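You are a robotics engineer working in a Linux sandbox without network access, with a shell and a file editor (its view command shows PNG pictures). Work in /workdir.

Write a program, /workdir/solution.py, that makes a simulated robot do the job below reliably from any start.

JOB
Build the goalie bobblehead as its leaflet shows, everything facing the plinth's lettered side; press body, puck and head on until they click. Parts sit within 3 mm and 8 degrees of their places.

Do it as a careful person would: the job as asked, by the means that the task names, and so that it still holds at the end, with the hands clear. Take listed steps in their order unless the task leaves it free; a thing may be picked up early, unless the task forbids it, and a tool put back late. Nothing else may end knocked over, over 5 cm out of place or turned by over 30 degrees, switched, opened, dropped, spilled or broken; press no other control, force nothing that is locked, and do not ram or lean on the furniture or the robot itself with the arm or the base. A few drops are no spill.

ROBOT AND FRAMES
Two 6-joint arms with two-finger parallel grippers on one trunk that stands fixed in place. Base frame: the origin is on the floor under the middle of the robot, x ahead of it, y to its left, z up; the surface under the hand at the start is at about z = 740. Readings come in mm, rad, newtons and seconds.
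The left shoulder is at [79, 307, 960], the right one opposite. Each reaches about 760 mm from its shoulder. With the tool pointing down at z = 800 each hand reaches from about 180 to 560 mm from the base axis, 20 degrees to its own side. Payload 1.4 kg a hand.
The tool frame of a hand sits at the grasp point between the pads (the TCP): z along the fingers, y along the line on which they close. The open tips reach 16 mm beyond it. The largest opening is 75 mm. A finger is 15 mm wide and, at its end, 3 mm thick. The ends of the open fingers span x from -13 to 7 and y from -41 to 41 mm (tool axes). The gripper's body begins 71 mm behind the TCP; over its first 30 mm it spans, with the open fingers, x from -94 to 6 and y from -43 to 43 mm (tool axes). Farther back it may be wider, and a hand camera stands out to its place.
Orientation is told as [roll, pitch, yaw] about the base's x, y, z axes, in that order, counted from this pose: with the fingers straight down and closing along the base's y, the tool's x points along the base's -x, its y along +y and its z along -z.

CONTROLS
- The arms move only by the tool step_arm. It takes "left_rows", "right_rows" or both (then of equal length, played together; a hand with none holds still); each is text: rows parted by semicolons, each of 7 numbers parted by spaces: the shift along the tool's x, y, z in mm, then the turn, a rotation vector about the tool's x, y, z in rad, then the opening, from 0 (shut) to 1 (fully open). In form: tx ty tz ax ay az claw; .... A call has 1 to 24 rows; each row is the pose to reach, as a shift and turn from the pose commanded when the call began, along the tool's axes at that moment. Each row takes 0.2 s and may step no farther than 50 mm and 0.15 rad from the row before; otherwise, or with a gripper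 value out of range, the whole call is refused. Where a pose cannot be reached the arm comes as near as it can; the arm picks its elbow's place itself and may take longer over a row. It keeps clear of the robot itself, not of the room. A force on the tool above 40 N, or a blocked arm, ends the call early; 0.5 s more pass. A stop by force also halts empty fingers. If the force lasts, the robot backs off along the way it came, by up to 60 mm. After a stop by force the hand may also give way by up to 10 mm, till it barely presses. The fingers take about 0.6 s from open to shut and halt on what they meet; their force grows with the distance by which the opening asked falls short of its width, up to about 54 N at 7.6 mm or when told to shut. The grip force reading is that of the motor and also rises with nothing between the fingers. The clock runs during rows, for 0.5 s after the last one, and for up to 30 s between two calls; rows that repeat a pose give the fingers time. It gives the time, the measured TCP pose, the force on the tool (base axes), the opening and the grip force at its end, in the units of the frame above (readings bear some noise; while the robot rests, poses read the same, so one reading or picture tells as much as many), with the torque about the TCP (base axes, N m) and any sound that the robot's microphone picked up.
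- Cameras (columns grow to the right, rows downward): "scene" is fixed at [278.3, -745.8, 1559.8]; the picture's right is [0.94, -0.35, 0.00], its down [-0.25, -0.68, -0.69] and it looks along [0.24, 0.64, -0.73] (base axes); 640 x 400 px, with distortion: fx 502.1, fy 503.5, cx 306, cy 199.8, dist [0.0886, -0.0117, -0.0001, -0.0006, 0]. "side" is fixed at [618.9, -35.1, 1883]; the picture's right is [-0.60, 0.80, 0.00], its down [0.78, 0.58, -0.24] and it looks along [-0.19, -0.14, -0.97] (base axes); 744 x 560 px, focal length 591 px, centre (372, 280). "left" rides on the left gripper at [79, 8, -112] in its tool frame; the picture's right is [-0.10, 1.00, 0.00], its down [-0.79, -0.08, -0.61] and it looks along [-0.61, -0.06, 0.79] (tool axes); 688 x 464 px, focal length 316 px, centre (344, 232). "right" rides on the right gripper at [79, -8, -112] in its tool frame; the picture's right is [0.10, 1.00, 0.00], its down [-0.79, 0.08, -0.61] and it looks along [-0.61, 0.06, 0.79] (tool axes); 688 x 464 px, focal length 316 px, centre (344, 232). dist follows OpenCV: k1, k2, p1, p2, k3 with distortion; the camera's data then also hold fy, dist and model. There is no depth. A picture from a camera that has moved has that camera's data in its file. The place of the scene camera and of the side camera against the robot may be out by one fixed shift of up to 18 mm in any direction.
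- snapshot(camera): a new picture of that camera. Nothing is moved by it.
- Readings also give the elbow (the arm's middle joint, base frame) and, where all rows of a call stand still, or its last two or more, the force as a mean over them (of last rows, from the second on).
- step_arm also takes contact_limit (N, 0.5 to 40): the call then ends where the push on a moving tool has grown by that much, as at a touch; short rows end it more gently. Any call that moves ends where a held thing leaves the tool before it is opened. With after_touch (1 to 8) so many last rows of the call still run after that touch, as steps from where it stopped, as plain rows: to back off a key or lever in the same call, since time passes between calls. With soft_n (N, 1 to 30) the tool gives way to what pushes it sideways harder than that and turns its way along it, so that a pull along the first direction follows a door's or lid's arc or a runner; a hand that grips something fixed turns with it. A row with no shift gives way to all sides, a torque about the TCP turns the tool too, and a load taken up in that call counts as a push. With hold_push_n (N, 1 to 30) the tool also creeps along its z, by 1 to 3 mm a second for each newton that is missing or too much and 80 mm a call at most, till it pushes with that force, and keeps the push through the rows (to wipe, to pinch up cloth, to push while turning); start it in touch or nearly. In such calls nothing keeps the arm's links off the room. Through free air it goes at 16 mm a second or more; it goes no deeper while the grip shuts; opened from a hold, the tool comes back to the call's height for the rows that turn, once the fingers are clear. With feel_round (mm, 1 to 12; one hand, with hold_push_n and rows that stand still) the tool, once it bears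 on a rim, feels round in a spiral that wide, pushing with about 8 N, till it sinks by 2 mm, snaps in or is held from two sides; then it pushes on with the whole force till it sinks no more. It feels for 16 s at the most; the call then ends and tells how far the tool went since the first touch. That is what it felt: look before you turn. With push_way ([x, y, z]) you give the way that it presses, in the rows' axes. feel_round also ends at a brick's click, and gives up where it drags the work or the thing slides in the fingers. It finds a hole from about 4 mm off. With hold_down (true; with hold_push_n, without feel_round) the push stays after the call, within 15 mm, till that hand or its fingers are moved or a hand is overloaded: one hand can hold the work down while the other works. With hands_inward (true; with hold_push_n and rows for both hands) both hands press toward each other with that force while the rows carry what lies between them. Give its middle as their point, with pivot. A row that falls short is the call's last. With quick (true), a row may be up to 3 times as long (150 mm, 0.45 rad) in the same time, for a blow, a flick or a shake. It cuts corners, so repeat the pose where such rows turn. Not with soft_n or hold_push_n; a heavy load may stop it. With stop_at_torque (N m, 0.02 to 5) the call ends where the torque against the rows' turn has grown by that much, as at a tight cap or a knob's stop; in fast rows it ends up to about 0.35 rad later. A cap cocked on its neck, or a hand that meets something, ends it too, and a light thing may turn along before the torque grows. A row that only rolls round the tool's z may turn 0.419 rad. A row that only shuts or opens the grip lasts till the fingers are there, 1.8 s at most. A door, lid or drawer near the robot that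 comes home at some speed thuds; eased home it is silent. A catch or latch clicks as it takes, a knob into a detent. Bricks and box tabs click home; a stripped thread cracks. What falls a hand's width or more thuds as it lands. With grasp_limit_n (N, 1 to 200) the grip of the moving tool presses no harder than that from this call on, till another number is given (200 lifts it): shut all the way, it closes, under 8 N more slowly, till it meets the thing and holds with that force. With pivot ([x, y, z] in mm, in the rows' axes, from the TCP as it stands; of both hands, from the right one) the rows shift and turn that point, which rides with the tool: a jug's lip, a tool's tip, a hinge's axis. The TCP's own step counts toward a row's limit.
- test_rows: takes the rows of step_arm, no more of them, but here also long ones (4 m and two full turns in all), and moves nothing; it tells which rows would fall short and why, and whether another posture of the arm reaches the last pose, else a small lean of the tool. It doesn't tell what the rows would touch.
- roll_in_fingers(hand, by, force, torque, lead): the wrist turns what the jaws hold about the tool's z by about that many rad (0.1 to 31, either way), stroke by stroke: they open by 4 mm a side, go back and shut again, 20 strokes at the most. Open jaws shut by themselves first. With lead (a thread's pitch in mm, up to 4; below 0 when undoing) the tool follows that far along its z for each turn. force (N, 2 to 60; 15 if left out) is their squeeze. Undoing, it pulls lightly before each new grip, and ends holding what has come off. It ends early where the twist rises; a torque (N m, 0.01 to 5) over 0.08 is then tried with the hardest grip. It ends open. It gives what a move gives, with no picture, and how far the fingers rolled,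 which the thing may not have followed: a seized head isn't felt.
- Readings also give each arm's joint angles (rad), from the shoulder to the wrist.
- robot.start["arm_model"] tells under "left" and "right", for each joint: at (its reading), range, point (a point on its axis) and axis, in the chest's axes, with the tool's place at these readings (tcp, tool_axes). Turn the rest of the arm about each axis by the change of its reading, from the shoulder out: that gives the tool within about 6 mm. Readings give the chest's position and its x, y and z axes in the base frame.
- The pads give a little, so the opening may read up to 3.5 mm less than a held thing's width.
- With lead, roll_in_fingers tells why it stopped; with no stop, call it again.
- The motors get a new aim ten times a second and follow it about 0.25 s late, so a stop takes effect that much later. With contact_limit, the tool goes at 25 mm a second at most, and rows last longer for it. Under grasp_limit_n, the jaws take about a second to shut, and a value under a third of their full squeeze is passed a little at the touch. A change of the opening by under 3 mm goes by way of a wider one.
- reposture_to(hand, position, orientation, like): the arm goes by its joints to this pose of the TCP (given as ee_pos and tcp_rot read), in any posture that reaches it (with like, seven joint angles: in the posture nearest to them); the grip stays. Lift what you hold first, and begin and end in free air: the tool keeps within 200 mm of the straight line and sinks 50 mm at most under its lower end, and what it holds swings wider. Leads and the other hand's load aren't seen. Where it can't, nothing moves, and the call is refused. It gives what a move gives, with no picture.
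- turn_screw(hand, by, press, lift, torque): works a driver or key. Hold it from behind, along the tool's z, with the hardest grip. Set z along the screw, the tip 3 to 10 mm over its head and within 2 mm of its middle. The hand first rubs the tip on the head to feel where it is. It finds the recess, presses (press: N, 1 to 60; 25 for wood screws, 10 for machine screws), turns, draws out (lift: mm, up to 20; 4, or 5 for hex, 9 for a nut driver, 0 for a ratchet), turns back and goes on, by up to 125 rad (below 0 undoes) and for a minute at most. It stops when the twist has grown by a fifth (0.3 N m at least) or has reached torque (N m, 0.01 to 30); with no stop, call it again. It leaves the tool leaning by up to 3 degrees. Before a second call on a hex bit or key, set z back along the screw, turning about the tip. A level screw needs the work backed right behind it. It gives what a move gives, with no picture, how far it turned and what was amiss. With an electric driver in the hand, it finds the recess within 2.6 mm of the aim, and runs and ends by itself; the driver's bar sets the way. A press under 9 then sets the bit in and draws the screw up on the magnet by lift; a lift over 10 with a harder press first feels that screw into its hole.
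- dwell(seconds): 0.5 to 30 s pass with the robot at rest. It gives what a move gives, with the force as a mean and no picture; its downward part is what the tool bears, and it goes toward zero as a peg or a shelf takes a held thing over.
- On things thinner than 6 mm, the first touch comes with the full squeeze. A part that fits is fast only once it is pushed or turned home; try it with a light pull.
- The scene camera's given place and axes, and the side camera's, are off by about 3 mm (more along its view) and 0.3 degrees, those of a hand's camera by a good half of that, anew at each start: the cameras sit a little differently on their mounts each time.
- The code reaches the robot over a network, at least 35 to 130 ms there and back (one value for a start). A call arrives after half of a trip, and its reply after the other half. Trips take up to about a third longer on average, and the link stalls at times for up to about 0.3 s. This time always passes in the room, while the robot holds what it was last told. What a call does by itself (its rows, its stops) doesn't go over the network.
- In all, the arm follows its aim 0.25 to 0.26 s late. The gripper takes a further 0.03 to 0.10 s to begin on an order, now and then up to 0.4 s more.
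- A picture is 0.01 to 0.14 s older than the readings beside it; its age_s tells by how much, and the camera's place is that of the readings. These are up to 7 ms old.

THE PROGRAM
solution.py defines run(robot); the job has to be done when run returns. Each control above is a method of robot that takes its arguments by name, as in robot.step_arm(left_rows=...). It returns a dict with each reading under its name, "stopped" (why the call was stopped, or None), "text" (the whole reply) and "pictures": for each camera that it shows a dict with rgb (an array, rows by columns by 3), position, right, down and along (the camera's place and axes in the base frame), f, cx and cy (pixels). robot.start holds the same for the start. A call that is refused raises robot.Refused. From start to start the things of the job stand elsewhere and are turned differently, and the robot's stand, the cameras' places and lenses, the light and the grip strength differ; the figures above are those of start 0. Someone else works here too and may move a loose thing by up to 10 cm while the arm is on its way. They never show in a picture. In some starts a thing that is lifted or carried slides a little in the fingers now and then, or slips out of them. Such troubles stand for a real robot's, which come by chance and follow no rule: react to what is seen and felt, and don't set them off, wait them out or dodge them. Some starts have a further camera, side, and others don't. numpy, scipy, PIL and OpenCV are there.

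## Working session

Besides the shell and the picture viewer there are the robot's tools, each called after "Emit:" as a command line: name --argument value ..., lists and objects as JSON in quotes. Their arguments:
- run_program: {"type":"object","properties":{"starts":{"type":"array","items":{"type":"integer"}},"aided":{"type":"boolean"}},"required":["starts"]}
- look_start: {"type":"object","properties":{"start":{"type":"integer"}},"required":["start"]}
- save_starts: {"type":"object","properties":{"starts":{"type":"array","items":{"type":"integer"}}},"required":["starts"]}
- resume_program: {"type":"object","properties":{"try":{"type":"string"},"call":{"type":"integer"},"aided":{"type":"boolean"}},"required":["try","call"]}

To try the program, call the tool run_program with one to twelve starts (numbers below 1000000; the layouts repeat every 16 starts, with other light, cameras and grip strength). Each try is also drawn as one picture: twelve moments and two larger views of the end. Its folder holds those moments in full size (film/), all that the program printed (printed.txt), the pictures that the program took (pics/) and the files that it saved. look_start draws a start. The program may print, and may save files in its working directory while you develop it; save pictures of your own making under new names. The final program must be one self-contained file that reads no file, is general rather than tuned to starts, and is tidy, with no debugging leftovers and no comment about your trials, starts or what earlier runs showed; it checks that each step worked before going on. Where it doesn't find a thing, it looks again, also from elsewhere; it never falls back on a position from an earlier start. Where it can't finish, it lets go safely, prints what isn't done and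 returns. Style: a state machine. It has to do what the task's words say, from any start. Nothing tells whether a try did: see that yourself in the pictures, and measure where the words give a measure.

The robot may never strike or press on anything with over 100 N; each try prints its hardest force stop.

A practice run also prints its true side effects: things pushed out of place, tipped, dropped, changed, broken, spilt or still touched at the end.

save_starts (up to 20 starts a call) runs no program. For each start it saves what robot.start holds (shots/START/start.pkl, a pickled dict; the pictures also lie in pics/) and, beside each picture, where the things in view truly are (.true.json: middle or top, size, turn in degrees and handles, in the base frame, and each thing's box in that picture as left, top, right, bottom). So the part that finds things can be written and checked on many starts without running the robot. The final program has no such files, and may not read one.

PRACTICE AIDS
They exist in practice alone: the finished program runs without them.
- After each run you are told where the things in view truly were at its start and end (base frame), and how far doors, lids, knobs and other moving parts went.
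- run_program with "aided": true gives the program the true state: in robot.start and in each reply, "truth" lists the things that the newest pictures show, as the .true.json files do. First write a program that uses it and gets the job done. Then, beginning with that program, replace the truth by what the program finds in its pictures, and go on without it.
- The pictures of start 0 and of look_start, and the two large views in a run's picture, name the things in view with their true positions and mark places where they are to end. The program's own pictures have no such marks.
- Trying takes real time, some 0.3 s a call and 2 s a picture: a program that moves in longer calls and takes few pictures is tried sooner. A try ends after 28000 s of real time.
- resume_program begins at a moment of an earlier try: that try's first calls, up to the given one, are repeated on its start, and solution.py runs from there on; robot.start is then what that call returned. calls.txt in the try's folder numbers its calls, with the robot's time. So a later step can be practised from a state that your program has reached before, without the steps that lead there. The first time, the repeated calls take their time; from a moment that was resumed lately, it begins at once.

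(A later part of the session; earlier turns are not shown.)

```bash
cd /workdir && ls -la . src dev && cat build.sh && cat dev/hooks.py dev/aided.py
```

```text
.:
total 124
drwxr-xr-x  9 agent agent  4096 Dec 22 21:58 .
drwxr-xr-x 22 root  root   4096 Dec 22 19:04 ..
drwxr-xr-x  2 agent agent  4096 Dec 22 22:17 __pycache__
-rwxr-xr-x  1 agent agent   162 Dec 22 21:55 build.sh
drwxr-xr-x  2 agent agent  4096 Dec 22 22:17 dev
-rwxr-xr-x  1 agent agent   220 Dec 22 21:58 log.sh
drwxr-xr-x  2 agent agent  4096 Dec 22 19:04 pics
drwxr-xr-x 19 agent agent  4096 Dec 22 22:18 runs
drwxr-xr-x 18 agent agent  4096 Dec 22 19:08 shots
-rw-r--r--  1 agent agent 80733 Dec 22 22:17 solution.py
drwxr-xr-x  2 agent agent  4096 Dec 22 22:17 src
drwxr-xr-x  3 agent agent  4096 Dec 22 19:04 start0

dev:
total 144
drwxr-xr-x 2 agent agent 4096 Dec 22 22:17 .
drwxr-xr-x 9 agent agent 4096 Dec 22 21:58 ..
-rw-r--r-- 1 agent agent   31 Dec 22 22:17 aided.py
-rw-r--r-- 1 agent agent  519 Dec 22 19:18 an1.py
-rw-r--r-- 1 agent agent 1371 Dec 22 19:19 an2.py
-rw-r--r-- 1 agent agent 1022 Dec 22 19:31 an3.py
-rw-r--r-- 1 agent agent  989 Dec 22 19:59 an4.py
-rw-r--r-- 1 agent agent 1843 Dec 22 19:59 an5.py
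-rw-r--r-- 1 agent agent 1830 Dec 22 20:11 an6.py
-rw-r--r-- 1 agent agent 1768 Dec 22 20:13 an7.py
-rw-r--r-- 1 agent agent 2344 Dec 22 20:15 an8.py
-rw-r--r-- 1 agent agent 2807 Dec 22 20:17 an9.py
-rw-r--r-- 1 agent agent 4895 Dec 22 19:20 base.py
-rw-r--r-- 1 agent agent 1424 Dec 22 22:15 dry.py
-rw-r--r-- 1 agent agent  574 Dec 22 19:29 fit_body.py
-rw-r--r-- 1 agent agent  570 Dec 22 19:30 fit_head.py
-rw-r--r-- 1 agent agent 4254 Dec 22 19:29 fitdev.py
-rw-r--r-- 1 agent agent 6694 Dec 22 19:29 geo.py
-rw-r--r-- 1 agent agent 2099 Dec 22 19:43 grip.py
-rw-r--r-- 1 agent agent 6920 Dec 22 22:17 hooks.py
-rw-r--r-- 1 agent agent 5275 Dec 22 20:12 lib.py
-rw-r--r-- 1 agent agent 1394 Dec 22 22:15 lib2.py
-rw-r--r-- 1 agent agent  570 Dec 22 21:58 looks.py
-rw-r--r-- 1 agent agent 2612 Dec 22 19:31 models.py
-rw-r--r-- 1 agent agent  773 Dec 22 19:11 mont.py
-rw-r--r-- 1 agent agent 3912 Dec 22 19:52 motion0.py
-rw-r--r-- 1 agent agent 4000 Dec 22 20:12 par.py
-rw-r--r-- 1 agent agent 1027 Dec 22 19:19 util.py
-rw-r--r-- 1 agent agent 3422 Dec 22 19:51 x1.py
-rw-r--r-- 1 agent agent 1255 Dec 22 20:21 x2.py
-rw-r--r-- 1 agent agent 1582 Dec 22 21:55 x3.py

src:
total 100
drwxr-xr-x 2 agent agent  4096 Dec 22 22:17 .
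drwxr-xr-x 9 agent agent  4096 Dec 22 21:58 ..
-rw-r--r-- 1 agent agent  8070 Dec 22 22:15 a_geo.py
-rw-r--r-- 1 agent agent  3623 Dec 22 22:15 b_models.py
-rw-r--r-- 1 agent agent 13316 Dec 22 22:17 c_vision.py
-rw-r--r-- 1 agent agent  4501 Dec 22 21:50 e_kin.py
-rw-r--r-- 1 agent agent  7054 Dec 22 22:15 f_belief.py
-rw-r--r-- 1 agent agent  4979 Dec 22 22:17 g_arm.py
-rw-r--r-- 1 agent agent  5905 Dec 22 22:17 h_room.py
-rw-r--r-- 1 agent agent  6744 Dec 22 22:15 i_plan.py
-rw-r--r-- 1 agent agent  4044 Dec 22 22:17 j_sight.py
-rw-r--r-- 1 agent agent  6599 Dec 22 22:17 k_skills.py
-rw-r--r-- 1 agent agent  8947 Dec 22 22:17 l_job.py
#!/bin/bash
cd /workdir; cat src/*.py > solution.py; for f in "$@"; do cat dev/$f.py >> solution.py; done; python3 -m py_compile solution.py && wc -l solution.py


# ---- development hooks
import pickle, time, traceback, os
np.set_printoptions(linewidth=220, suppress=True, precision=2)
LOG = open('log.txt', 'w'); N = dict(call=0, look=0); TRUTH = {}; SAVED = []
def say(*a): print('[%d]' % N['call'], *a, file=LOG, flush=True)
def mm(v): return np.r_[np.round(v[:3], 1), np.round(np.degrees(v[3:]), 1)]
class Spy:
    def __init__(s, robot): s.r = robot; s.start = robot.start; s.Refused = robot.Refused; s.last = s.job = None; s.note(robot.start)
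    def note(s, r):
        for t in r.get('truth') or []:
            o = TRUTH.get(t['name']); TRUTH[t['name']] = t
            if o and truth_poses([t]) and s.job and not s.job.holding and (np.abs(np.subtract(o['centre'], t['centre'])).max() > 2 or abs(t['tilt'] - o['tilt']) > 2): say('TRUTH', t['name'], o['centre'], o['yaw'], '->', t['centre'], t['yaw'], 'tilt', t['tilt'], t['foot_top_z'])
    def __getattr__(s, name):
        def call(**k):
            r = getattr(s.r, name)(**k); N['call'] += 1; s.last = {**(s.last or {}), **r}; s.note(r)
            extra = [l for l in r['text'].splitlines() if not l.startswith(('time', 'left_', 'right_', 'chest')) and l.strip() and 'joints allow' not in l] if name != 'snapshot' else []
            if extra or r['stopped']: say('TEXT', r['stopped'], extra)
            return r
        return call
def truth_poses(things):
    W = {}
    for t in things:
        for w, n, off, dy in (('bobblehead plinth','plinth',(0,0),0),('goalie body','body',(0,5.5),0),('bear head','head',(0,2),-90),('backdrop board','backdrop',(0,0),0),('goalie stick','stick',(5.5,0),0),('tiny puck','puck',(0,0),0)):
            if w in t['name']: W[n] = shift(*t['centre'][:2], t['foot_top_z'][0]) @ turn('z', np.radians(t['yaw'] + dy)) @ shift(*off)
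    return W
def overlay(view, belief, camera, names, text):
    scene = belief.scene(camera, belief.things()); uv = np.vstack([outline(view, scene, belief.things().index(n)).uv for n in names] + [np.zeros((0, 2))])
    if len(uv) < 2: uv = np.array([[0, 0], view.size], float)
    size = 480; c = (uv.min(0) + uv.max(0)) / 2; s = size / ((uv.max(0) - uv.min(0)).max() + 30); M = np.c_[-np.eye(2) * s, size / 2 + c * s]
    im = cv2.warpAffine((255 * (view.rgb / 255) ** .6).astype(np.uint8), M, (size, size), flags=cv2.INTER_CUBIC)
    for u in uv @ M[:, :2].T + M[:, 2]: cv2.circle(im, tuple((u * 8).astype(int)), 3, (0, 255, 255), -1, cv2.LINE_AA, 3)
    cv2.putText(im, text, (2, 16), 0, .55, (255, 255, 0)); cv2.imwrite('look%03d.jpg' % N['look'], im[..., ::-1], [1, 90])
_look, _seek, _steer, _rec, _drive, _press = Skills.look, seek, Skills.steer, recognise, Arm.drive, Skills.press; SCORES = []; DRIVES = []
def seek(*a):
    r = _seek(*a); SCORES.append(round(float(r[0]), 2)); return r
def recognise(b, view, cam, name, poses, across):
    r = _rec(b, view, cam, name, poses, across); N['look'] += 1; T = r[1].pose(name)
    pickle.dump((vars(b), view.rgb.astype(np.uint8), view.tint, cam.split()[0], 75, [name]), open('look%03d.pkl' % N['look'], 'wb')) if PICKLES else 0
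    say('recognise', N['look'], name, '%.2f' % r[0], T[:2, 3].round(), round(np.degrees(heading(T)))); overlay(view, r[1], cam, r[1].family(name), '%d %s %.2f' % (N['look'], name, r[0])); return r
def drive(self, rows, lead):
    q0, c0, lag = self.q, self.command, self.lag.copy(); _drive(self, rows, lead); DRIVES.append((N['call'], self.side, len(rows), q0, c0, rows[-1], self.command, self.q, lag))
Arm.drive = drive
def press(self, arm, part, goal, force):
    h0 = self.height(); m0 = self.miss(arm, self.belief.local[part], goal); _press(self, arm, part, goal, force)
    say('press', force, 'h %.1f -> %.1f' % (h0, self.height()), m0[:2].round(1), self.miss(arm, self.belief.local[part], goal)[:2].round(1), 'F', np.array(arm.reply[arm.side + '_contact_force']))
Skills.press = press
def print(*a): say('PRINT', *a)
def look(self, arm, *names, view=None):
    view = view or self.picture(arm); N['look'] += 1; SCORES.clear(); b0 = self.belief.moved(); cam = arm.side + ' camera'; shares = {}
    pickle.dump((vars(b0), view.rgb.astype(np.uint8), view.tint, arm.side, arm.width, names), open('look%03d.pkl' % N['look'], 'wb')) if PICKLES else 0
    try:
        shares = _look(self, arm, *names, view=view); return shares
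    finally:
        say('look', N['look'], names, SCORES, {k: round(float(v), 2) for k, v in shares.items()}, *[mm(untwist(inv(b0.pose(n, cam)) @ self.belief.pose(n, cam))) for n in names if n in SHAPES])
        overlay(view, self.belief, cam, [m for n in names if n in SHAPES for m in self.belief.family(self.belief.root(n))], '%d %s' % (N['look'], ' '.join(names)))
Skills.look = look
def steer(self, arm, point, goal, tol):
    m0, c0 = self.miss(arm, point, goal), N['call']; ok = _steer(self, arm, point, goal, tol); ok or say('steer', N['call'] - c0, mm(m0), '->', mm(self.miss(arm, point, goal)), '%.1f' % np.abs(tol @ self.miss(arm, point, goal)).max()); return ok
Skills.steer = steer
def truth_things(self, sights):
    W = truth_poses(TRUTH.values()); b = self.belief; first = not b.things()
    if first: pickle.dump((vars(b), [(s, q, v.rgb.astype(np.uint8), v.tint) for s, q, v in sights]), open('survey.pkl', 'wb'))
    if 'plinth' not in W: W['plinth'] = stand(605, -150, -np.pi / 2)
    for n in ('plinth', 'body', 'head', 'puck'):
        if b.parent.get(n, 'world') == 'world': b.put(n, 'world', W[n], doubt(3, 0, 0, .03 * (n != 'puck'))); self.leads[n] = []
    if first:
        b.put('rest', 'world', W['backdrop'] @ inv(IN_REST['backdrop'].pose), doubt(3, 0, 0, .03)); self.leads['rest'] = []
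        for n, T in IN_REST.items(): b.put(n, 'rest', T.pose, doubt(.5, .3, .015, .005))
    views = []
    for side, q, view in sights: c = b.moved(); c.arm_moved(side, q); views.append((view, c.pose(side + ' camera')))
    self.ground = Ground(b, views); cv2.imwrite('ground.png', np.clip(self.ground.height[::-1, ::-1] * .8 + 20 * self.ground.inside[::-1, ::-1], 0, 255).astype(np.uint8))
PICKLES = True
def traced(name):
    f = getattr(Job, name)
    def g(self, *a):
        leg = self.leg
        say('==', name, self.todo[:1], 't=%.0f' % (self.robot.last or {'time': 0})['time'], *a, *(('%s %s to %s z%.0f p%.2f c%.0f' % (leg.side, leg.part, leg.seat.base, leg.grip.hand[2, 3], np.arccos(-leg.grip.hand[2, 2]), leg.cost), leg.seat.pose[:2, 3].round()) if name == 'reach' else ('w=%.1f' % self.arm.width,) if leg else ()))
        return f(self, *a)
    g.__name__ = name; setattr(Job, name, g)
def run(robot):
    for n in STATES:
        if hasattr(Job, n): traced(n)
    try: spy = Spy(robot); spy.job = Job(spy); spy.job.run()
    except BaseException: say(traceback.format_exc()); __import__('builtins').print(traceback.format_exc()[-150:])
    pickle.dump(DRIVES, open('drives.pkl', 'wb'))
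STATES = 'start survey choose reach grasp carry set_down align insert press release verify recover finish give_up'.split()
Job.find_things = truth_things
```

```bash
cd /workdir && cat src/a_geo.py src/b_models.py
```

```text
"""Builds the goalie bobblehead: backdrop, body, stick, puck and head, in the leaflet's order.

The hand cameras fit solid models of the parts to their pictures. A Kalman filter joins these
fits with the arms' readings, so it knows the parts, the grips and the arms' own errors together.
A state machine plans a grip for each part, steers it over its seat by sight and presses it home.
Lengths are in mm, angles in rad. A part's x runs to its viewer's right, y to its back, z up.
"""
import contextlib
import copy
import functools
import itertools
from collections import namedtuple

import cv2
import numpy as np
from scipy import ndimage
from scipy.spatial import Delaunay
from scipy.spatial.distance import cdist
from scipy.spatial.transform import Rotation

TABLE = 740.0
UP = np.array([0.0, 0.0, 1.0])


class Trouble(Exception):
    """A step did not work."""


# ---------------------------------------------------------------- poses

def unit(v):
    return v / np.maximum(np.linalg.norm(v, axis=-1, keepdims=True), 1e-12)


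def shift(x=0.0, y=0.0, z=0.0):
    x, y, z = np.broadcast_arrays(x, y, z)
    T = np.tile(np.eye(4), x.shape + (1, 1))
    T[..., :3, 3] = np.stack([x, y, z], -1)
    return T


def turn(axis, angle):
    i, j = {'x': (1, 2), 'y': (2, 0), 'z': (0, 1)}[axis]
    T = np.tile(np.eye(4), np.shape(angle) + (1, 1))
    T[..., i, i] = T[..., j, j] = np.cos(angle)
    T[..., j, i] = np.sin(angle)
    T[..., i, j] = -np.sin(angle)
    return T


def pose(position, rotation):
    T = shift(*position)
    T[:3, :3] = Rotation.from_matrix(rotation).as_matrix()
    return T


def inv(T):
    return np.linalg.inv(T)


def apply(T, points):
    return np.asarray(points, float) @ np.swapaxes(T[..., :3, :3], -1, -2) + (
        T[:3, 3] if T.ndim == 2 else T[..., None, :3, 3])


def twist(v):
    return pose(v[:3], Rotation.from_rotvec(v[3:]).as_matrix())


def untwist(T):
    return np.r_[T[:3, 3], Rotation.from_matrix(T[:3, :3]).as_rotvec()]


def adjoint(T):
    """Turns a small motion told in the frame T into the same motion told in T's parent frame."""
    R = T[:3, :3]
    return np.block([[R, np.cross(T[:3, 3], R.T).T], [np.zeros((3, 3)), R]])


def heading(T):
    return np.arctan2(T[..., 1, 0], T[..., 0, 0])


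def wrap(angle):
    return (angle + np.pi) % (2 * np.pi) - np.pi


def stand(x, y, yaw):
    return shift(x, y, TABLE) @ turn('z', yaw)


FINGERS_DOWN = turn('y', np.pi)

# ---------------------------------------------------------------- solids

PURPLE, GREEN, WHITE, BLACK, GREY, ORANGE, WOOD, GLOSS, HOLE, STEEL = range(10)
Solid = namedtuple('Solid', 'round paint centre half axes')


def ball(paint, centre, radii):
    return [Solid(3, paint, centre, np.ones(3) * radii, np.eye(3))]


def box(paint, centre, half, lean=0.0):
    return [Solid(0, paint, centre, half, turn('y', lean)[:3, :3])]


def rod(paint, a, b, radius):
    a, b = np.array(a, float), np.array(b, float)
    z = unit(b - a)
    x = unit(np.cross([0.31, 0.73, 0.11], z))
    half = (radius, radius, np.linalg.norm(b - a) / 2)
    return [Solid(2, paint, (a + b) / 2, half, np.c_[x, np.cross(z, x), z])]


class Shape:
    """A union of boxes, cylinders and ellipsoids, which are round along 0, 2 or 3 of their axes."""

    def __init__(self, solids):
        self.round, self.paint, self.centre, self.half, self.axes = map(np.array, zip(*solids))
        self.scale = self.axes * self.half[:, None, :]
        self.unscale = inv(self.scale)
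        self.radius = np.where(self.round == 3, self.half.max(1), np.linalg.norm(self.half, axis=1))
        extent = np.abs(self.scale).sum(2)
        self.low, self.high = (self.centre - extent).min(0), (self.centre + extent).max(0)
        self.middle = (self.low + self.high) / 2
        self.corners = np.array(list(itertools.product(*zip(self.low, self.high))))

    def cast(self, eye, rays):
        """Each ray's nearest hit: how far along the ray (inf for none), which solid, which face."""
        depth = np.full(len(rays), np.inf)
        solid, face = np.full(len(rays), -1), np.zeros(len(rays), int)
        to = self.centre - eye
        near = (to @ unit(rays).T) ** 2 > ((to ** 2).sum(1) - self.radius ** 2)[:, None]
        for i in np.flatnonzero(near.any(1)):
            k, m = np.flatnonzero(near[i]), self.round[i]
            o, d = self.unscale[i] @ -to[i], rays[k] @ self.unscale[i].T
            enter, leave = np.full(len(k), -np.inf), np.full(len(k), np.inf)
            side = np.zeros(len(k), int)
            with np.errstate(divide='ignore', invalid='ignore'):
                if m:
                    a, b = (d[:, :m] ** 2).sum(1), d[:, :m] @ o[:m]
                    root = np.sqrt(b * b - a * (o[:m] @ o[:m] - 1))
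                    enter, leave = (-b - root) / a, (-b + root) / a
                for j in range(m, 3):
                    t = (-1 - o[j]) / d[:, j], (1 - o[j]) / d[:, j]
                    side[np.minimum(*t) > enter] = j + 1
                    enter, leave = np.maximum(enter, np.minimum(*t)), np.minimum(leave, np.maximum(*t))
                hit = (enter <= leave) & (enter > 0) & (enter < depth[k])
            depth[k[hit]], solid[k[hit]], face[k[hit]] = enter[hit], i, side[hit]
        return depth, solid, face

    def rims(self, eye, step):
        """Points about `step` apart on each solid's rim as the eye sees it: places, tangents, solids."""
        pieces, axis = [], np.eye(3)

        def line(i, middle, half):
            n = int(2 * np.linalg.norm(half * self.half[i]) / step)
            t = (2 * np.arange(n)[:, None] + 1 - n) / max(n, 1)
            pieces.append((middle + t * half, np.tile(half, (n, 1)), np.full(n, i)))

        def ring(i, middle, x, y):
            n = max(6, int(np.pi * np.linalg.norm(np.array([x, y]) * self.half[i], axis=1).sum() / step))
            t = np.arange(n)[:, None] * 2 * np.pi / n
            pieces.append((middle + x * np.cos(t) + y * np.sin(t), y * np.cos(t) - x * np.sin(t), np.full(n, i)))

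        for i, m in enumerate(self.round):
            o = self.unscale[i] @ (eye - self.centre[i])
            if m == 0:
                o[2] *= self.paint[i] != HOLE    # a slot's far rim is chamfered and shows no clear edge
                for j, a, b in itertools.product(range(3), (-1, 1), (-1, 1)):
                    if a * o[j - 1] > 1 or b * o[j - 2] > 1:
                        line(i, a * axis[j - 1] + b * axis[j - 2], axis[j])
                continue
            o[m:] = 0
            square = max(o @ o, 1.0)
            x = np.sqrt(1 - 1 / square) * unit(np.cross(o, UP if m == 2 else [0.3, 0.5, 0.8]))
            if m == 3:
                ring(i, o / square, x, np.cross(unit(o), x))
                continue
            for side in (-1, 1):
                ring(i, side * UP, axis[0], axis[1])
                line(i, o / square + side * x, UP)
        place, tangent, solid = map(np.concatenate, zip(*pieces))
        scale = self.scale[solid]
        return (self.centre[solid] + np.einsum('nij,nj->ni', scale, place),
                unit(np.einsum('nij,nj->ni', scale, tangent)), solid)

    def distance(self, points, radii=0.0):
        """Signed gap between spheres and the surface; far off, their gap to the bounding box."""
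        gap = np.linalg.norm(np.maximum(np.maximum(self.low - points, points - self.high), 0), axis=-1)
        near = gap - radii < 35
        p, least = points[near], np.inf
        for m, centre, half, axes in zip(self.round, self.centre, self.half, self.axes) if len(p) else ():
            v = (p - centre) @ axes + 1e-9
            if m == 3:
                k = np.linalg.norm(v / half, axis=1)
                d = np.maximum(k * (k - 1) / np.linalg.norm(v / half ** 2, axis=1), (np.abs(v) - half).max(1))
            else:
                v = np.c_[np.hypot(v[:, 0], v[:, 1]), np.abs(v[:, 2])] - half[1:] if m else np.abs(v) - half
                d = np.linalg.norm(np.maximum(v, 0), axis=1) + np.minimum(v.max(1), 0)
            least = np.minimum(least, d)
        gap[near] = least
        return gap - radii




# ---------------------------------------------------------------- the kit

def slot(x, y, z, half_length, half_width):
    return box(HOLE, (x, y, z), (half_length, half_width, 0.02))


def body_solids():
    solids = (box(GREY, (0, 0, 4.6), (20, 12, 4.6)) + ball(BLACK, (0, 0, 49.8), (19, 12.5, 10.6))
              + ball(PURPLE, (0, 0, 69.1), (19.5, 13.5, 24.7)) + ball(WHITE, (0, -14, 65.8), (4.4, 0.3, 3.6))
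              + box(WHITE, (-21.2, -17.9, 57.6), (6.9, 2.4, 9.7)) + ball(ORANGE, (22, -16, 59.8), (9, 6.3, 10.1))
              + ball(BLACK, (0, 0, 90.1), (8.8, 8.8, 3.1)) + rod(STEEL, (0, 0, 92), (0, 0, 126), 4)
              + rod(WHITE, (0, 0, 126.4), (0, 0, 135.6), 4.4))
    for s in (-1, 1):
        elbow = (22.9 * s, -2.2, 65.9)
        solids += (box(WHITE, (10.5 * s, -1, 28.1), (6.9, 7.8, 18.9)) + ball(GREEN, (16.1 * s, 0, 80.9), (8.3, 8.3, 9))
                   + rod(PURPLE, (18.6 * s, 0, 78.8), elbow, 6.4) + ball(PURPLE, elbow, 6.4)
                   + rod(PURPLE, elbow, (21.3 * s, -14.1, 58.4), 5.5)
                   + ball(WHITE, (5.8 * s, -14, 69.8), (1.8, 0.3, 2.3)) + ball(WHITE, (2.2 * s, -14, 73.2), (1.8, 0.3, 2.3)))
        for z in (19, 28, 37):
            solids += box(GREEN, (10.5 * s, -1, z), (8.1, 9, 0.8))
    return solids


def head_solids():
    solids = (rod(BLACK, (0, 0, 0), (0, 0, 6.1), 13.9) + ball(WHITE, (0, 0, 29.9), (21, 20.2, 25))
              + ball(WHITE, (0, -17.2, 17.9), (10.5, 10.9, 9)) + ball(BLACK, (0, -27.1, 20.5), (4.6, 2.8, 2.5))
              + ball(PURPLE, (0, 1.2, 44.8), (23.6, 26.3, 18.1)) + ball(PURPLE, (0, 4.7, 39.5), (22.8, 22.5, 13.8))
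              + rod(PURPLE, (0, 3.4, 22.9), (0, 3.4, 41.2), 19.7))
    for s in (-1, 1):
        solids += (ball(WHITE, (21.1 * s, -0.6, 57.2), (8.5, 3.7, 8.6)) + ball(WHITE, (6.9 * s, -4, 18.4), 14.4)
                   + ball(BLACK, (8.5 * s, -18.6, 30.3), 1.8) + ball(PURPLE, (22.4 * s, -3.7, 37), (1.4, 5.8, 5.3)))
    stripe = [(0, 0.2 - 28.1 * np.cos(a), 42.1 + 21.2 * np.sin(a)) for a in np.radians(np.linspace(22, 178, 9))]
    for a, b in zip(stripe, stripe[1:]):
        solids += rod(GREEN, a, b, 1.1)
    return solids


SHAFT_LEAN = 0.19
SHAPES = {name: Shape(solids) for name, solids in {
    'plinth': (box(GLOSS, (0, 0, 9), (48, 43, 9)) + slot(0, 34, 18, 37.45, 2.9) + slot(0, 0, 18, 21.2, 13.05)
               + slot(-6, -31, 18, 21.35, 3.1) + rod(STEEL, (33, -29, 18), (33, -29, 24), 1.35)),
    'rest': box(WOOD, (0, 0, 8), (100, 25, 8)) + slot(47.5, 0, 16, 37, 2.5) + slot(-50.5, 0, 16, 21, 2.5),
    'backdrop': (box(GREY, (0, 0, 45), (36, 2, 45)) + box(PURPLE, (0, -2, 35.85), (35.3, 0.02, 35.15))
                 + box(GREEN, (0, -2, 80.15), (35.3, 0.02, 9.15))),
    'body': body_solids(),
    'stick': (box(BLACK, (0, 0, 6), (20, 2, 6)) + box(WOOD, (-17.8, 0, 26.5), (4.9, 1.95, 17.5), -SHAFT_LEAN)
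              + box(WOOD, (-24.2, 0, 60), (3, 1.9, 20), -SHAFT_LEAN)),
    'puck': rod(BLACK, (0, 0, 0), (0, 0, 10), 8.9),
    'head': head_solids()}.items()}

# A seat: what a part goes on, where it ends, how far it slides in, and whether it clicks.
Seat = namedtuple('Seat', 'base pose depth clicks')
IN_REST = {'backdrop': Seat('rest', shift(47.5, 0, 6), 10, False),
           'stick': Seat('rest', shift(-50.5, 0, 7), 9, False)}
SEATS = {'backdrop': Seat('plinth', shift(0, 34, 6), 12, False),    # in the leaflet's order
         'body': Seat('plinth', shift(0, 0, 11), 7, True),
         'stick': Seat('plinth', shift(-6, -31, 9), 9, False),
         'puck': Seat('plinth', shift(33, -29, 18), 6, True),
         'head': Seat('body', shift(0, 0, 126), 10, True)}
```

```bash
cd /workdir && cat src/c_vision.py src/e_kin.py
```

```text
# ---------------------------------------------------------------- pictures

# Each paint is a blend of two Gaussians: mean and spread of warmth, purpleness and log brightness,
# all measured against the table. The last two rows are for the table and for everything else.
COLOURS = np.array([
    [(-.16, .24, -.6, .17, .10, .6), (-.32, .51, -.7, .12, .22, .5)],
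    [(0.0, -.32, .1, .18, .14, .45), (.50, -.74, -.3, .25, .20, .4)],
    [(-.10, -.01, -.1, .10, .04, .4), (-.28, -.02, .6, .08, .03, .4)],
    [(-.35, .03, -.6, .09, .05, .55), (-.04, .08, -1.5, .18, .08, .6)],
    [(-.18, 0.0, -.3, .10, .03, .4), (-.36, -.01, .3, .09, .04, .4)],
    [(.33, -.05, -.3, .13, .04, .35), (.58, -.12, -.6, .13, .05, .4)],
    [(.35, -.09, -.2, .14, .04, .45), (.15, -.05, .2, .10, .03, .3)],
    [(0.0, .17, -1.5, .18, .09, .5), (-.36, .08, -.2, .08, .08, .7)],
    [(-.38, .04, -.6, .07, .05, .8), (-.33, .17, -1.7, .12, .10, .7)],
    [(-.24, -.01, .3, .13, .03, .5), (-.24, .07, -.7, .12, .07, .6)],
    [(.02, 0.0, 0.0, .08, .025, .2), (.05, 0.0, -.2, .14, .035, .5)],
    [(-.25, -.02, .5, .14, .04, .5), (-.10, 0.0, -.4, .35, .25, .9)]], np.float32)
FINGER_HULLS = np.array([
    [(7, 0, 16), (7, 3, 16), (-2, 0, 16), (-14, 0, 1), (-55, 1, -35), (7, 26, -48), (3, 27, -70), (3, 1, -70)],
    [(-55, 1, -35), (-94, 1, -44), (-94, 1, -70), (3, 1, -70), (3, 27, -70), (3, 27, -58), (3, 1, -58), (-55, 20, -50)]])
FINGER_RIM = np.array([(-42, 1.8, -24), (-14, -0.8, 1), (-2, -0.65, 14.1), (7, -0.3, 14.1), (7, 2.3, 14.1),
                       (7, 7.0, -12.2), (7, 19.5, -42)])
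PALM_HULL = np.array(list(itertools.product((6, -94), (-46, 46), (-56, -120))))
Outline = namedtuple('Outline', 'points uv normal paints')


def sample(image, uv):
    uv = np.asarray(uv, np.float32)
    return cv2.remap(image, uv[..., 0], uv[..., 1], cv2.INTER_LINEAR, borderMode=cv2.BORDER_REPLICATE)


def blur(image, sigma):
    return cv2.GaussianBlur(image, (0, 0), sigma)


def contrast(a, b):
    """The step between two colours, with a change of hue counting threefold, and that per brightness."""
    mean, step = (a + b) / 2, b - a
    along = (step * unit(mean + 5)).sum(-1)
    size = np.sqrt(np.maximum(9 * (step ** 2).sum(-1) - 8 * along ** 2, 0))
    return size, size / (mean.mean(-1) + 12)


def paint_odds(colour):
    """For each paint, the chance that a pixel shows it and not the background; last, that it is the table."""
    mean, spread = COLOURS[..., :3].reshape(-1, 3), COLOURS[..., 3:].reshape(-1, 3)
    square = colour ** 2 @ spread.T ** -2 - 2 * colour @ (mean / spread ** 2).T + ((mean / spread) ** 2).sum(1)
    density = np.exp(-0.5 * np.minimum(square, 60)) / spread.prod(1)
    density = density[..., ::2] + density[..., 1::2]
    table, other = 0.7 * density[..., -2:-1], 0.3 * density[..., -1:] + 0.01
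    return np.concatenate([density[..., :-2] / (density[..., :-2] + table + other), table / (table + other)], -1)


class View:
    """A picture, its colours measured against the table's, and where the hand is not in the way."""

    def __init__(self, picture, table_tint=None):
        self.rgb = picture['rgb'].astype(np.float32)
        self.f, self.centre = picture['f'], np.array([picture['cx'], picture['cy']]) - 0.5
        self.clear = np.ones(self.rgb.shape[:2], np.float32)
        colour = np.log(blur(self.rgb, 0.8) + 3) @ np.float32([[.57, .82, .333], [.25, -1.39, .333], [-.82, .57, .333]])
        tint = colour[::4, ::4, :2].reshape(-1, 2)
        self.tint, spread = ((0.6, 0.09), 0.25) if table_tint is None else (table_tint, 0.1)
        for spread in (spread, 0.12, 0.08):
            weight = np.exp(-0.5 * ((tint - self.tint) ** 2).sum(1) / spread ** 2)
            self.tint = (weight @ tint + 300 * np.array(self.tint)) / (weight.sum() + 300)
        colour[..., :2] -= self.tint
        wood = np.exp(-0.5 * (colour[::8, ::8, :2] ** 2).sum(-1) / 0.08 ** 2) + 1e-4
        colour[..., 2] -= cv2.resize(blur(wood * colour[::8, ::8, 2], 8) / blur(wood, 8), self.size)
        self.colour = colour

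    @property
    def size(self):
        return self.rgb.shape[1::-1]

    def odds(self):
        return paint_odds(self.colour)

    def pixels(self, step=1):
        return np.dstack(np.meshgrid(*(np.arange(0, n, step) for n in self.size)))

    def project(self, points):
        return points[..., :2] / np.maximum(points[..., 2:], 1) * self.f + self.centre

    def rays(self, uv):
        return np.c_[(uv - self.centre) / self.f, np.ones(len(uv))]

    def shows(self, uv):
        inside = ((uv >= 2) & (uv < np.array(self.size) - 3)).all(-1)
        x, y = (uv * inside[..., None]).round().astype(int).T
        return inside & (self.clear[y, x].T > 0.5)

    def hide_hand(self, mount, opening):
        fingers = [(hull + [0, opening / 2, 0]) * [1, side, 1] for hull in FINGER_HULLS for side in (-1, 1)]
        for hull in [PALM_HULL, *fingers]:
            corners = self.project(apply(inv(mount), hull)).round().astype(np.int32)
            cv2.fillConvexPoly(self.clear, cv2.convexHull(corners), 0)
        self.clear = cv2.erode(self.clear, np.ones((5, 5), np.uint8))

    def window(self, middle, half, zoom):
        """The square round a pixel, made smaller by the factor zoom."""
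        part, n = copy.copy(self), int(half / zoom) + 1
        part.f, part.centre = self.f / zoom, (self.centre - middle) / zoom + n
        to_part = np.c_[np.eye(2) / zoom, n - middle / zoom]
        for name, soften, border in (('rgb', 0.6, 1), ('colour', 0.3, 1), ('clear', 0.01, 0)):
            image = blur(getattr(self, name), soften * zoom)
            setattr(part, name, cv2.warpAffine(image, to_part, (2 * n + 1, 2 * n + 1), borderMode=border))
        return part


def cast(scene, rays):
    """Nearest hits of a camera's rays in a list of (shape, pose): depth, which shape, solid, face, paint."""
    depth, hits = np.full(len(rays), np.inf), np.full((4, len(rays)), -1)
    for i, (shape, T) in enumerate(scene):
        d, solid, face = shape.cast(-T[:3, 3] @ T[:3, :3], rays @ T[:3, :3])
        k = d < depth
        depth[k], hits[:, k] = d[k], np.array([np.full(len(d), i), solid, face, shape.paint[solid]])[:, k]
    return depth, *hits


def normals(view, T, points, tangent):
    return unit(view.project(apply(T, points + 0.01 * tangent)) - view.project(apply(T, points)))[:, ::-1] * [1, -1]


def outline(view, scene, index, spacing=2.5):
    """The visible edges of one shape of a scene, with the paints on their two sides (-1: unknown)."""
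    shape, T = scene[index]
    eye = inv(T)[:3, 3]
    points, tangent, solid = shape.rims(eye, spacing * np.linalg.norm(eye - shape.middle) / view.f)
    seen = apply(T, points)
    uv, normal = view.project(seen), normals(view, T, points, tangent)
    k = np.flatnonzero(view.shows(uv) & (seen[:, 2] > 20))
    k = k[cast(scene, view.rays(uv[k]))[0] > seen[k, 2] - 0.4]
    sides = view.rays(np.r_[uv[k] - 0.7 * normal[k], uv[k] + 0.7 * normal[k]])
    _, owner, hit, face, paint = (a.reshape(2, -1) for a in cast(scene, sides))
    own = (owner == index) & (hit == solid[k])
    keep = own.any(0) & ((paint[0] != paint[1]) | (owner[0] != owner[1]) | (own.all(0) & (face[0] != face[1])))
    k = k[keep]
    return Outline(points[k], uv[k], normal[k], paint[:, keep].T)


def match(view, edges, sigma):
    """How far along its normal each edge lies in the picture, and how well it shows (0 to 1)."""
    t = np.arange(-int(2.5 * sigma) - 3, int(2.5 * sigma) + 3.1, 0.5)
    uv = edges.uv[:, None] + t[:, None] * edges.normal[:, None]
    rgb, odds = sample(view.rgb, uv), paint_odds(sample(view.colour, uv))
    strength, size = contrast(rgb[:, :-4], rgb[:, 4:])[1], contrast(rgb[:, :-4] ** 1.5, rgb[:, 4:] ** 1.5)[0]
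    left, mid, right, t, each = size[:, :-2], size[:, 1:-1], size[:, 2:], t[3:-3], np.arange(len(uv))
    merit = ((mid >= left) & (mid > right)) * (strength / (strength + 0.2))[:, 1:-1]
    first, second = (odds[each, :, paint] * (paint >= 0)[:, None] for paint in edges.paints.T)
    change = (first - second)[:, :-6] - (first - second)[:, 6:]
    best = each, (merit * np.exp(1.5 * change.clip(-1, 1) - 0.5 * (t / sigma) ** 2)).argmax(1)
    vertex = (left - right)[best] / (2 * (left - 2 * mid + right)[best] - 1e-6)
    return t[best[1]] + 0.5 * np.clip(vertex, -0.5, 0.5), merit[best]


def pixel_jacobian(view, T, points, normal):
    """How edge points move along their normals in the picture when their shape moves in its own axes."""
    seen, normal = apply(T, points), np.broadcast_to(normal, (len(points), 2))
    pull = np.c_[normal, -(normal * seen[:, :2] / seen[:, 2:]).sum(1)] * view.f / seen[:, 2:] @ T[:3, :3]
    return np.c_[pull, np.cross(points, pull)]


class Finder:
    """Searches the piece of a picture where a group of shapes may be, by colours and edges together."""
    PAINTS = len(COLOURS) - 1

    def __init__(self, view, group, spread, others=()):
        self.spread, self.random = spread + 1e-8 * np.eye(6), np.random.default_rng(0)
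        points = np.vstack([apply(T, shape.corners) for shape, T in group])
        uv = view.project(points).clip(-40, np.array(view.size) + 40)
        centre, radius = (uv.min(0) + uv.max(0)) / 2, np.ptp(uv, axis=0).max() / 2
        J = self.flow(view, group[0][1], points.mean(0, keepdims=True))[0]
        doubt = min(np.sqrt(np.diag(J @ spread @ J.T).max()), 150)
        zoom = max(1, radius / 55, doubt / 25)
        self.view = view.window(centre, radius + 3 * doubt + 8 * zoom, zoom)
        pixels = self.view.pixels()
        hidden = cast(others, self.view.rays(pixels.reshape(-1, 2)))[0] < points[:, 2].mean()
        self.clear = self.view.clear * ~hidden.reshape(pixels.shape[:2])
        self.view.clear = np.ones_like(self.clear)
        steps = [1.3 * np.array([np.cos(a), np.sin(a)]) for a in np.arange(8) * np.pi / 8]
        edge = np.dstack([contrast(*(sample(self.view.rgb, pixels + s * step) for s in (-1, 1)))[1] for step in steps])
        edge = edge / (edge + 0.25)
        cues = np.dstack([2 * paint_odds(self.view.colour) - 1, 2 * edge - 1.4 * np.roll(edge, 4, axis=2) - 0.2])
        self.cues = [blur(cues * self.clear[..., None], sigma) for sigma in (2.2, 1.2, 0.7, 0.3)]

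    @staticmethod
    def flow(view, T, points):
        return np.stack([pixel_jacobian(view, T, apply(inv(T), points), axis) for axis in np.eye(2)], 1)

    def template(self, group):
        """The cues that the group should show, as rows of point, pixel, cue and weight."""
        edges = [outline(self.view, group, i) for i in range(len(group))]
        points = np.vstack([apply(T, e.points) for (_, T), e in zip(group, edges)])
        _, uv, normal, paints = map(np.concatenate, zip(*edges))
        way = (np.arctan2(normal[:, 1], normal[:, 0]) * 8 / np.pi).round() % 8
        outward = normal * np.where(paints[:, :1] < 0, -2.5, 2.5)
        pixels = self.random.uniform(uv.min(0), uv.max(0), (700, 2)) if len(uv) else uv
        depth, *_, paint = cast(group, self.view.rays(pixels))
        kinds = ((np.c_[points, uv, self.PAINTS + way], 0.5),
                 (np.c_[points, uv + outward, paints.max(1)][paints.min(1) < 0], -0.2),
                 (np.c_[self.view.rays(pixels) * depth.clip(0, 1e4)[:, None], pixels, paint][paint >= 0], 0.3))
        kinds = [(self.random.permutation(rows)[:160], weight) for rows, weight in kinds]
        return np.vstack([np.c_[rows, np.full(len(rows), weight / max(len(rows), 8))] for rows, weight in kinds])

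    def search(self, group, draws=2000):
        """Shifts the group within its doubt. Returns the best score and the first shape's pose there."""
        rows, T = self.template(group), group[0][1]
        if len(rows) < 20:
            return 0.0, T
        root = np.linalg.cholesky(self.spread)
        flow = (self.flow(self.view, T, rows[:, :3]) @ root).reshape(-1, 6)
        z = 1.3 * self.random.standard_normal((draws, 6))
        for cues, reach in zip(self.cues, (2.0, 1.0, 0.5, 0.5)):
            uv = rows[:, 3:5] + (z @ flow.T).reshape(len(z), -1, 2)
            x, y = (uv + 0.5).clip(0, len(cues) - 1).astype(int).transpose(2, 0, 1)
            share = self.clear[y, x] @ np.abs(rows[:, 6])
            score = cues[y, x, rows[:, 5].astype(int)] @ rows[:, 6] * 1.1 / (share + 0.1) - 0.003 * (z ** 2).sum(1)
            order = np.argsort(-score)[:int(10 * reach)]
            best, jitter = z[order[0]], np.linalg.cholesky(inv(np.eye(6) + flow.T @ flow / len(rows) / reach ** 2))
            z = np.r_[z[order], self.random.choice(z[order], draws // 3) + self.random.normal(size=(draws // 3, 6)) @ jitter.T]
        return score.max(), T @ twist(root @ best)


def finger_outline(view, T, opening):
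    """The silhouettes of the two fingers, for a hand whose pose before the camera is T."""
    pieces = []
    for side in (-1, 1):
        rim = (FINGER_RIM + [0, opening / 2, 0]) * [1, side, 1]
        for a, b in zip(rim, rim[1:]):
            t = np.linspace(0, 1, int(np.linalg.norm(b - a) / 1.6) + 2)[1:-1, None]
            pieces.append((a + t * (b - a), (b - a) * np.ones_like(t), np.tile([BLACK, -1][::side], t.shape)))
    points, tangent, paints = map(np.vstack, zip(*pieces))
    return Outline(points, view.project(apply(T, points)), normals(view, T, points, tangent), paints)



# ---------------------------------------------------------------- the arms' build

def beads(a, b, first, last=None):
    """A row of overlapping spheres (x, y, z, radius) whose radius runs from first to last."""
    a, b = np.r_[a, first], np.r_[b, last or first]
    spheres, t = [b], 0.0
    while t < 1:
        spheres.append(a + t * (b - a))
        t += max(1.2 * spheres[-1][3], 3.0) / np.linalg.norm(b[:3] - a[:3])
    return np.array(spheres)


WIDEST = 75.0
FINGER = np.vstack([
    beads((5, 1.5, 14.5), (-7, 14, -58), 1.5, 13.5), beads((2, 1.5, 14.5), (-30, 14, -58), 1.5, 13.5),
    beads((-8, 2.5, 3), (-55, 14, -58), 2.5, 13.5), beads((-1, 1.5, 14.5), (-52, 7, -35), 1.5, 6),
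    beads((-52, 7, -38), (-86, 10, -52), 7, 8), beads((-7, 14, -58), (-81, 14, -58), 13.5)])
PALM = np.vstack(
    [beads((x, -30, -71), (x, 30, -71), 14) for x in (-7, -25, -44, -63, -81)]
    + [beads((-45, 0, -105), (-45, 0, -175), 33), beads((-15, 0, -125), (80, 0, -125), 9),
       beads((85, -8, -122), (85, 8, -122), 17)])
UPPER_ARM, FOREARM = beads((0, 0, 140), (0, 0, 264), 52), beads((0, 0, 40), (0, 0, 252), 54)
WRIST = beads((-60, 0, 30), (-60, 0, 74), 45)


def hand_spheres(opening):
    finger = FINGER + [0, opening / 2, 0, 0]
    return np.vstack([finger, finger * [1, -1, 1, 1], PALM])


class Linkage:
    """An arm's kinematics from its foot on. Joints: azimuth, shoulder, elbow, wrist pitch, wrist yaw, roll."""
    SHOULDER, UPPER, FORE, CRANK, WRIST, OFFSET, TOOL = 20.0, 264.0, 252.24, 0.24017, 74.0, 44.0, 166.3
    AXES = (2, 1, 1, 1, 0, 2)
    LOW = np.array([-2.0, -1.0, 0.42, -1.53, -1.35, -2.05])
    HIGH = np.array([2.0, 2.05, 2.85, 1.53, 1.35, 2.05])
    GIVE = np.array([0, 0.7, 0.8, 9.5, 20, 0]) * 1.2e-5    # under the hand's weight, per mm of its lever

    def frames(self, q):
        """The frames of the six joints and of the tool."""
        q = np.moveaxis(np.asarray(q, float), -1, 0)
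        chain = [turn('z', q[0]),
                 shift(x=self.SHOULDER) @ turn('y', q[1]),
                 shift(z=self.UPPER) @ turn('y', q[2] - self.CRANK),
                 shift(z=self.FORE) @ turn('y', q[3] + self.CRANK),
                 shift(z=self.WRIST) @ turn('x', q[4]),
                 turn('z', q[5]),
                 shift(self.OFFSET, 0, self.TOOL)]
        return list(itertools.accumulate(chain, np.matmul))

    def forward(self, q):
        return self.frames(q)[-1]

    def jacobian(self, q):
        """The tool's motion, in its own axes, for a turn of each joint."""
        frames = self.frames(q)
        back = inv(frames[-1])
        return np.array([adjoint(back @ T)[:, 3 + axis] for T, axis in zip(frames, self.AXES)]).T

    def inverse(self, T):
        wrist = (T @ [-self.OFFSET, 0, -self.TOOL, 1])[..., :3]
        azimuth = np.arctan2(wrist[..., 1], wrist[..., 0])
        R = turn('z', -azimuth) @ T
        pitch = np.arctan2(R[..., 0, 2], R[..., 2, 2]) % (2 * np.pi)
        out = np.hypot(wrist[..., 0], wrist[..., 1]) - self.SHOULDER - self.WRIST * np.sin(pitch)
        rise = wrist[..., 2] - self.WRIST * np.cos(pitch)
        cosine = (out ** 2 + rise ** 2 - self.UPPER ** 2 - self.FORE ** 2) / (2 * self.UPPER * self.FORE)
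        bend = np.arccos(np.clip(cosine, -1, 1))
        shoulder = np.arctan2(out, rise) - np.arctan2(self.FORE * np.sin(bend), self.UPPER + self.FORE * np.cos(bend))
        elbow = bend + self.CRANK
        return np.stack([azimuth, shoulder, elbow, pitch - shoulder - elbow,
                         -np.arcsin(np.clip(R[..., 1, 2], -1, 1)), np.arctan2(R[..., 1, 0], R[..., 1, 1])], -1)

    def margin(self, q):
        """How far postures keep from the joints' limits; it is negative for a pose that is out of reach."""
        return np.minimum(q - self.LOW, self.HIGH - q).min(-1)

    def sag(self, q):
        frames = self.frames(q)
        middle = (frames[-1] @ [-self.OFFSET, 0, -110, 1])[..., :3]
        levers = [np.cross(middle - T[..., :3, 3], T[..., :3, axis])[..., 2] for T, axis in zip(frames, self.AXES)]
        return self.GIVE * np.stack(levers, -1)

    def spheres(self, q, hand):
        """Centres (postures x spheres x 3) and radii of spheres that fill the arm and the hand."""
        frames = self.frames(q)
        parts = ((frames[1], UPPER_ARM), (frames[2], FOREARM), (frames[3], WRIST), (frames[6], hand))
        return (np.concatenate([apply(T, s[:, :3]) for T, s in parts], -2),
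                np.concatenate([s[:, 3] for _, s in parts]))


LINKAGE = Linkage()
```

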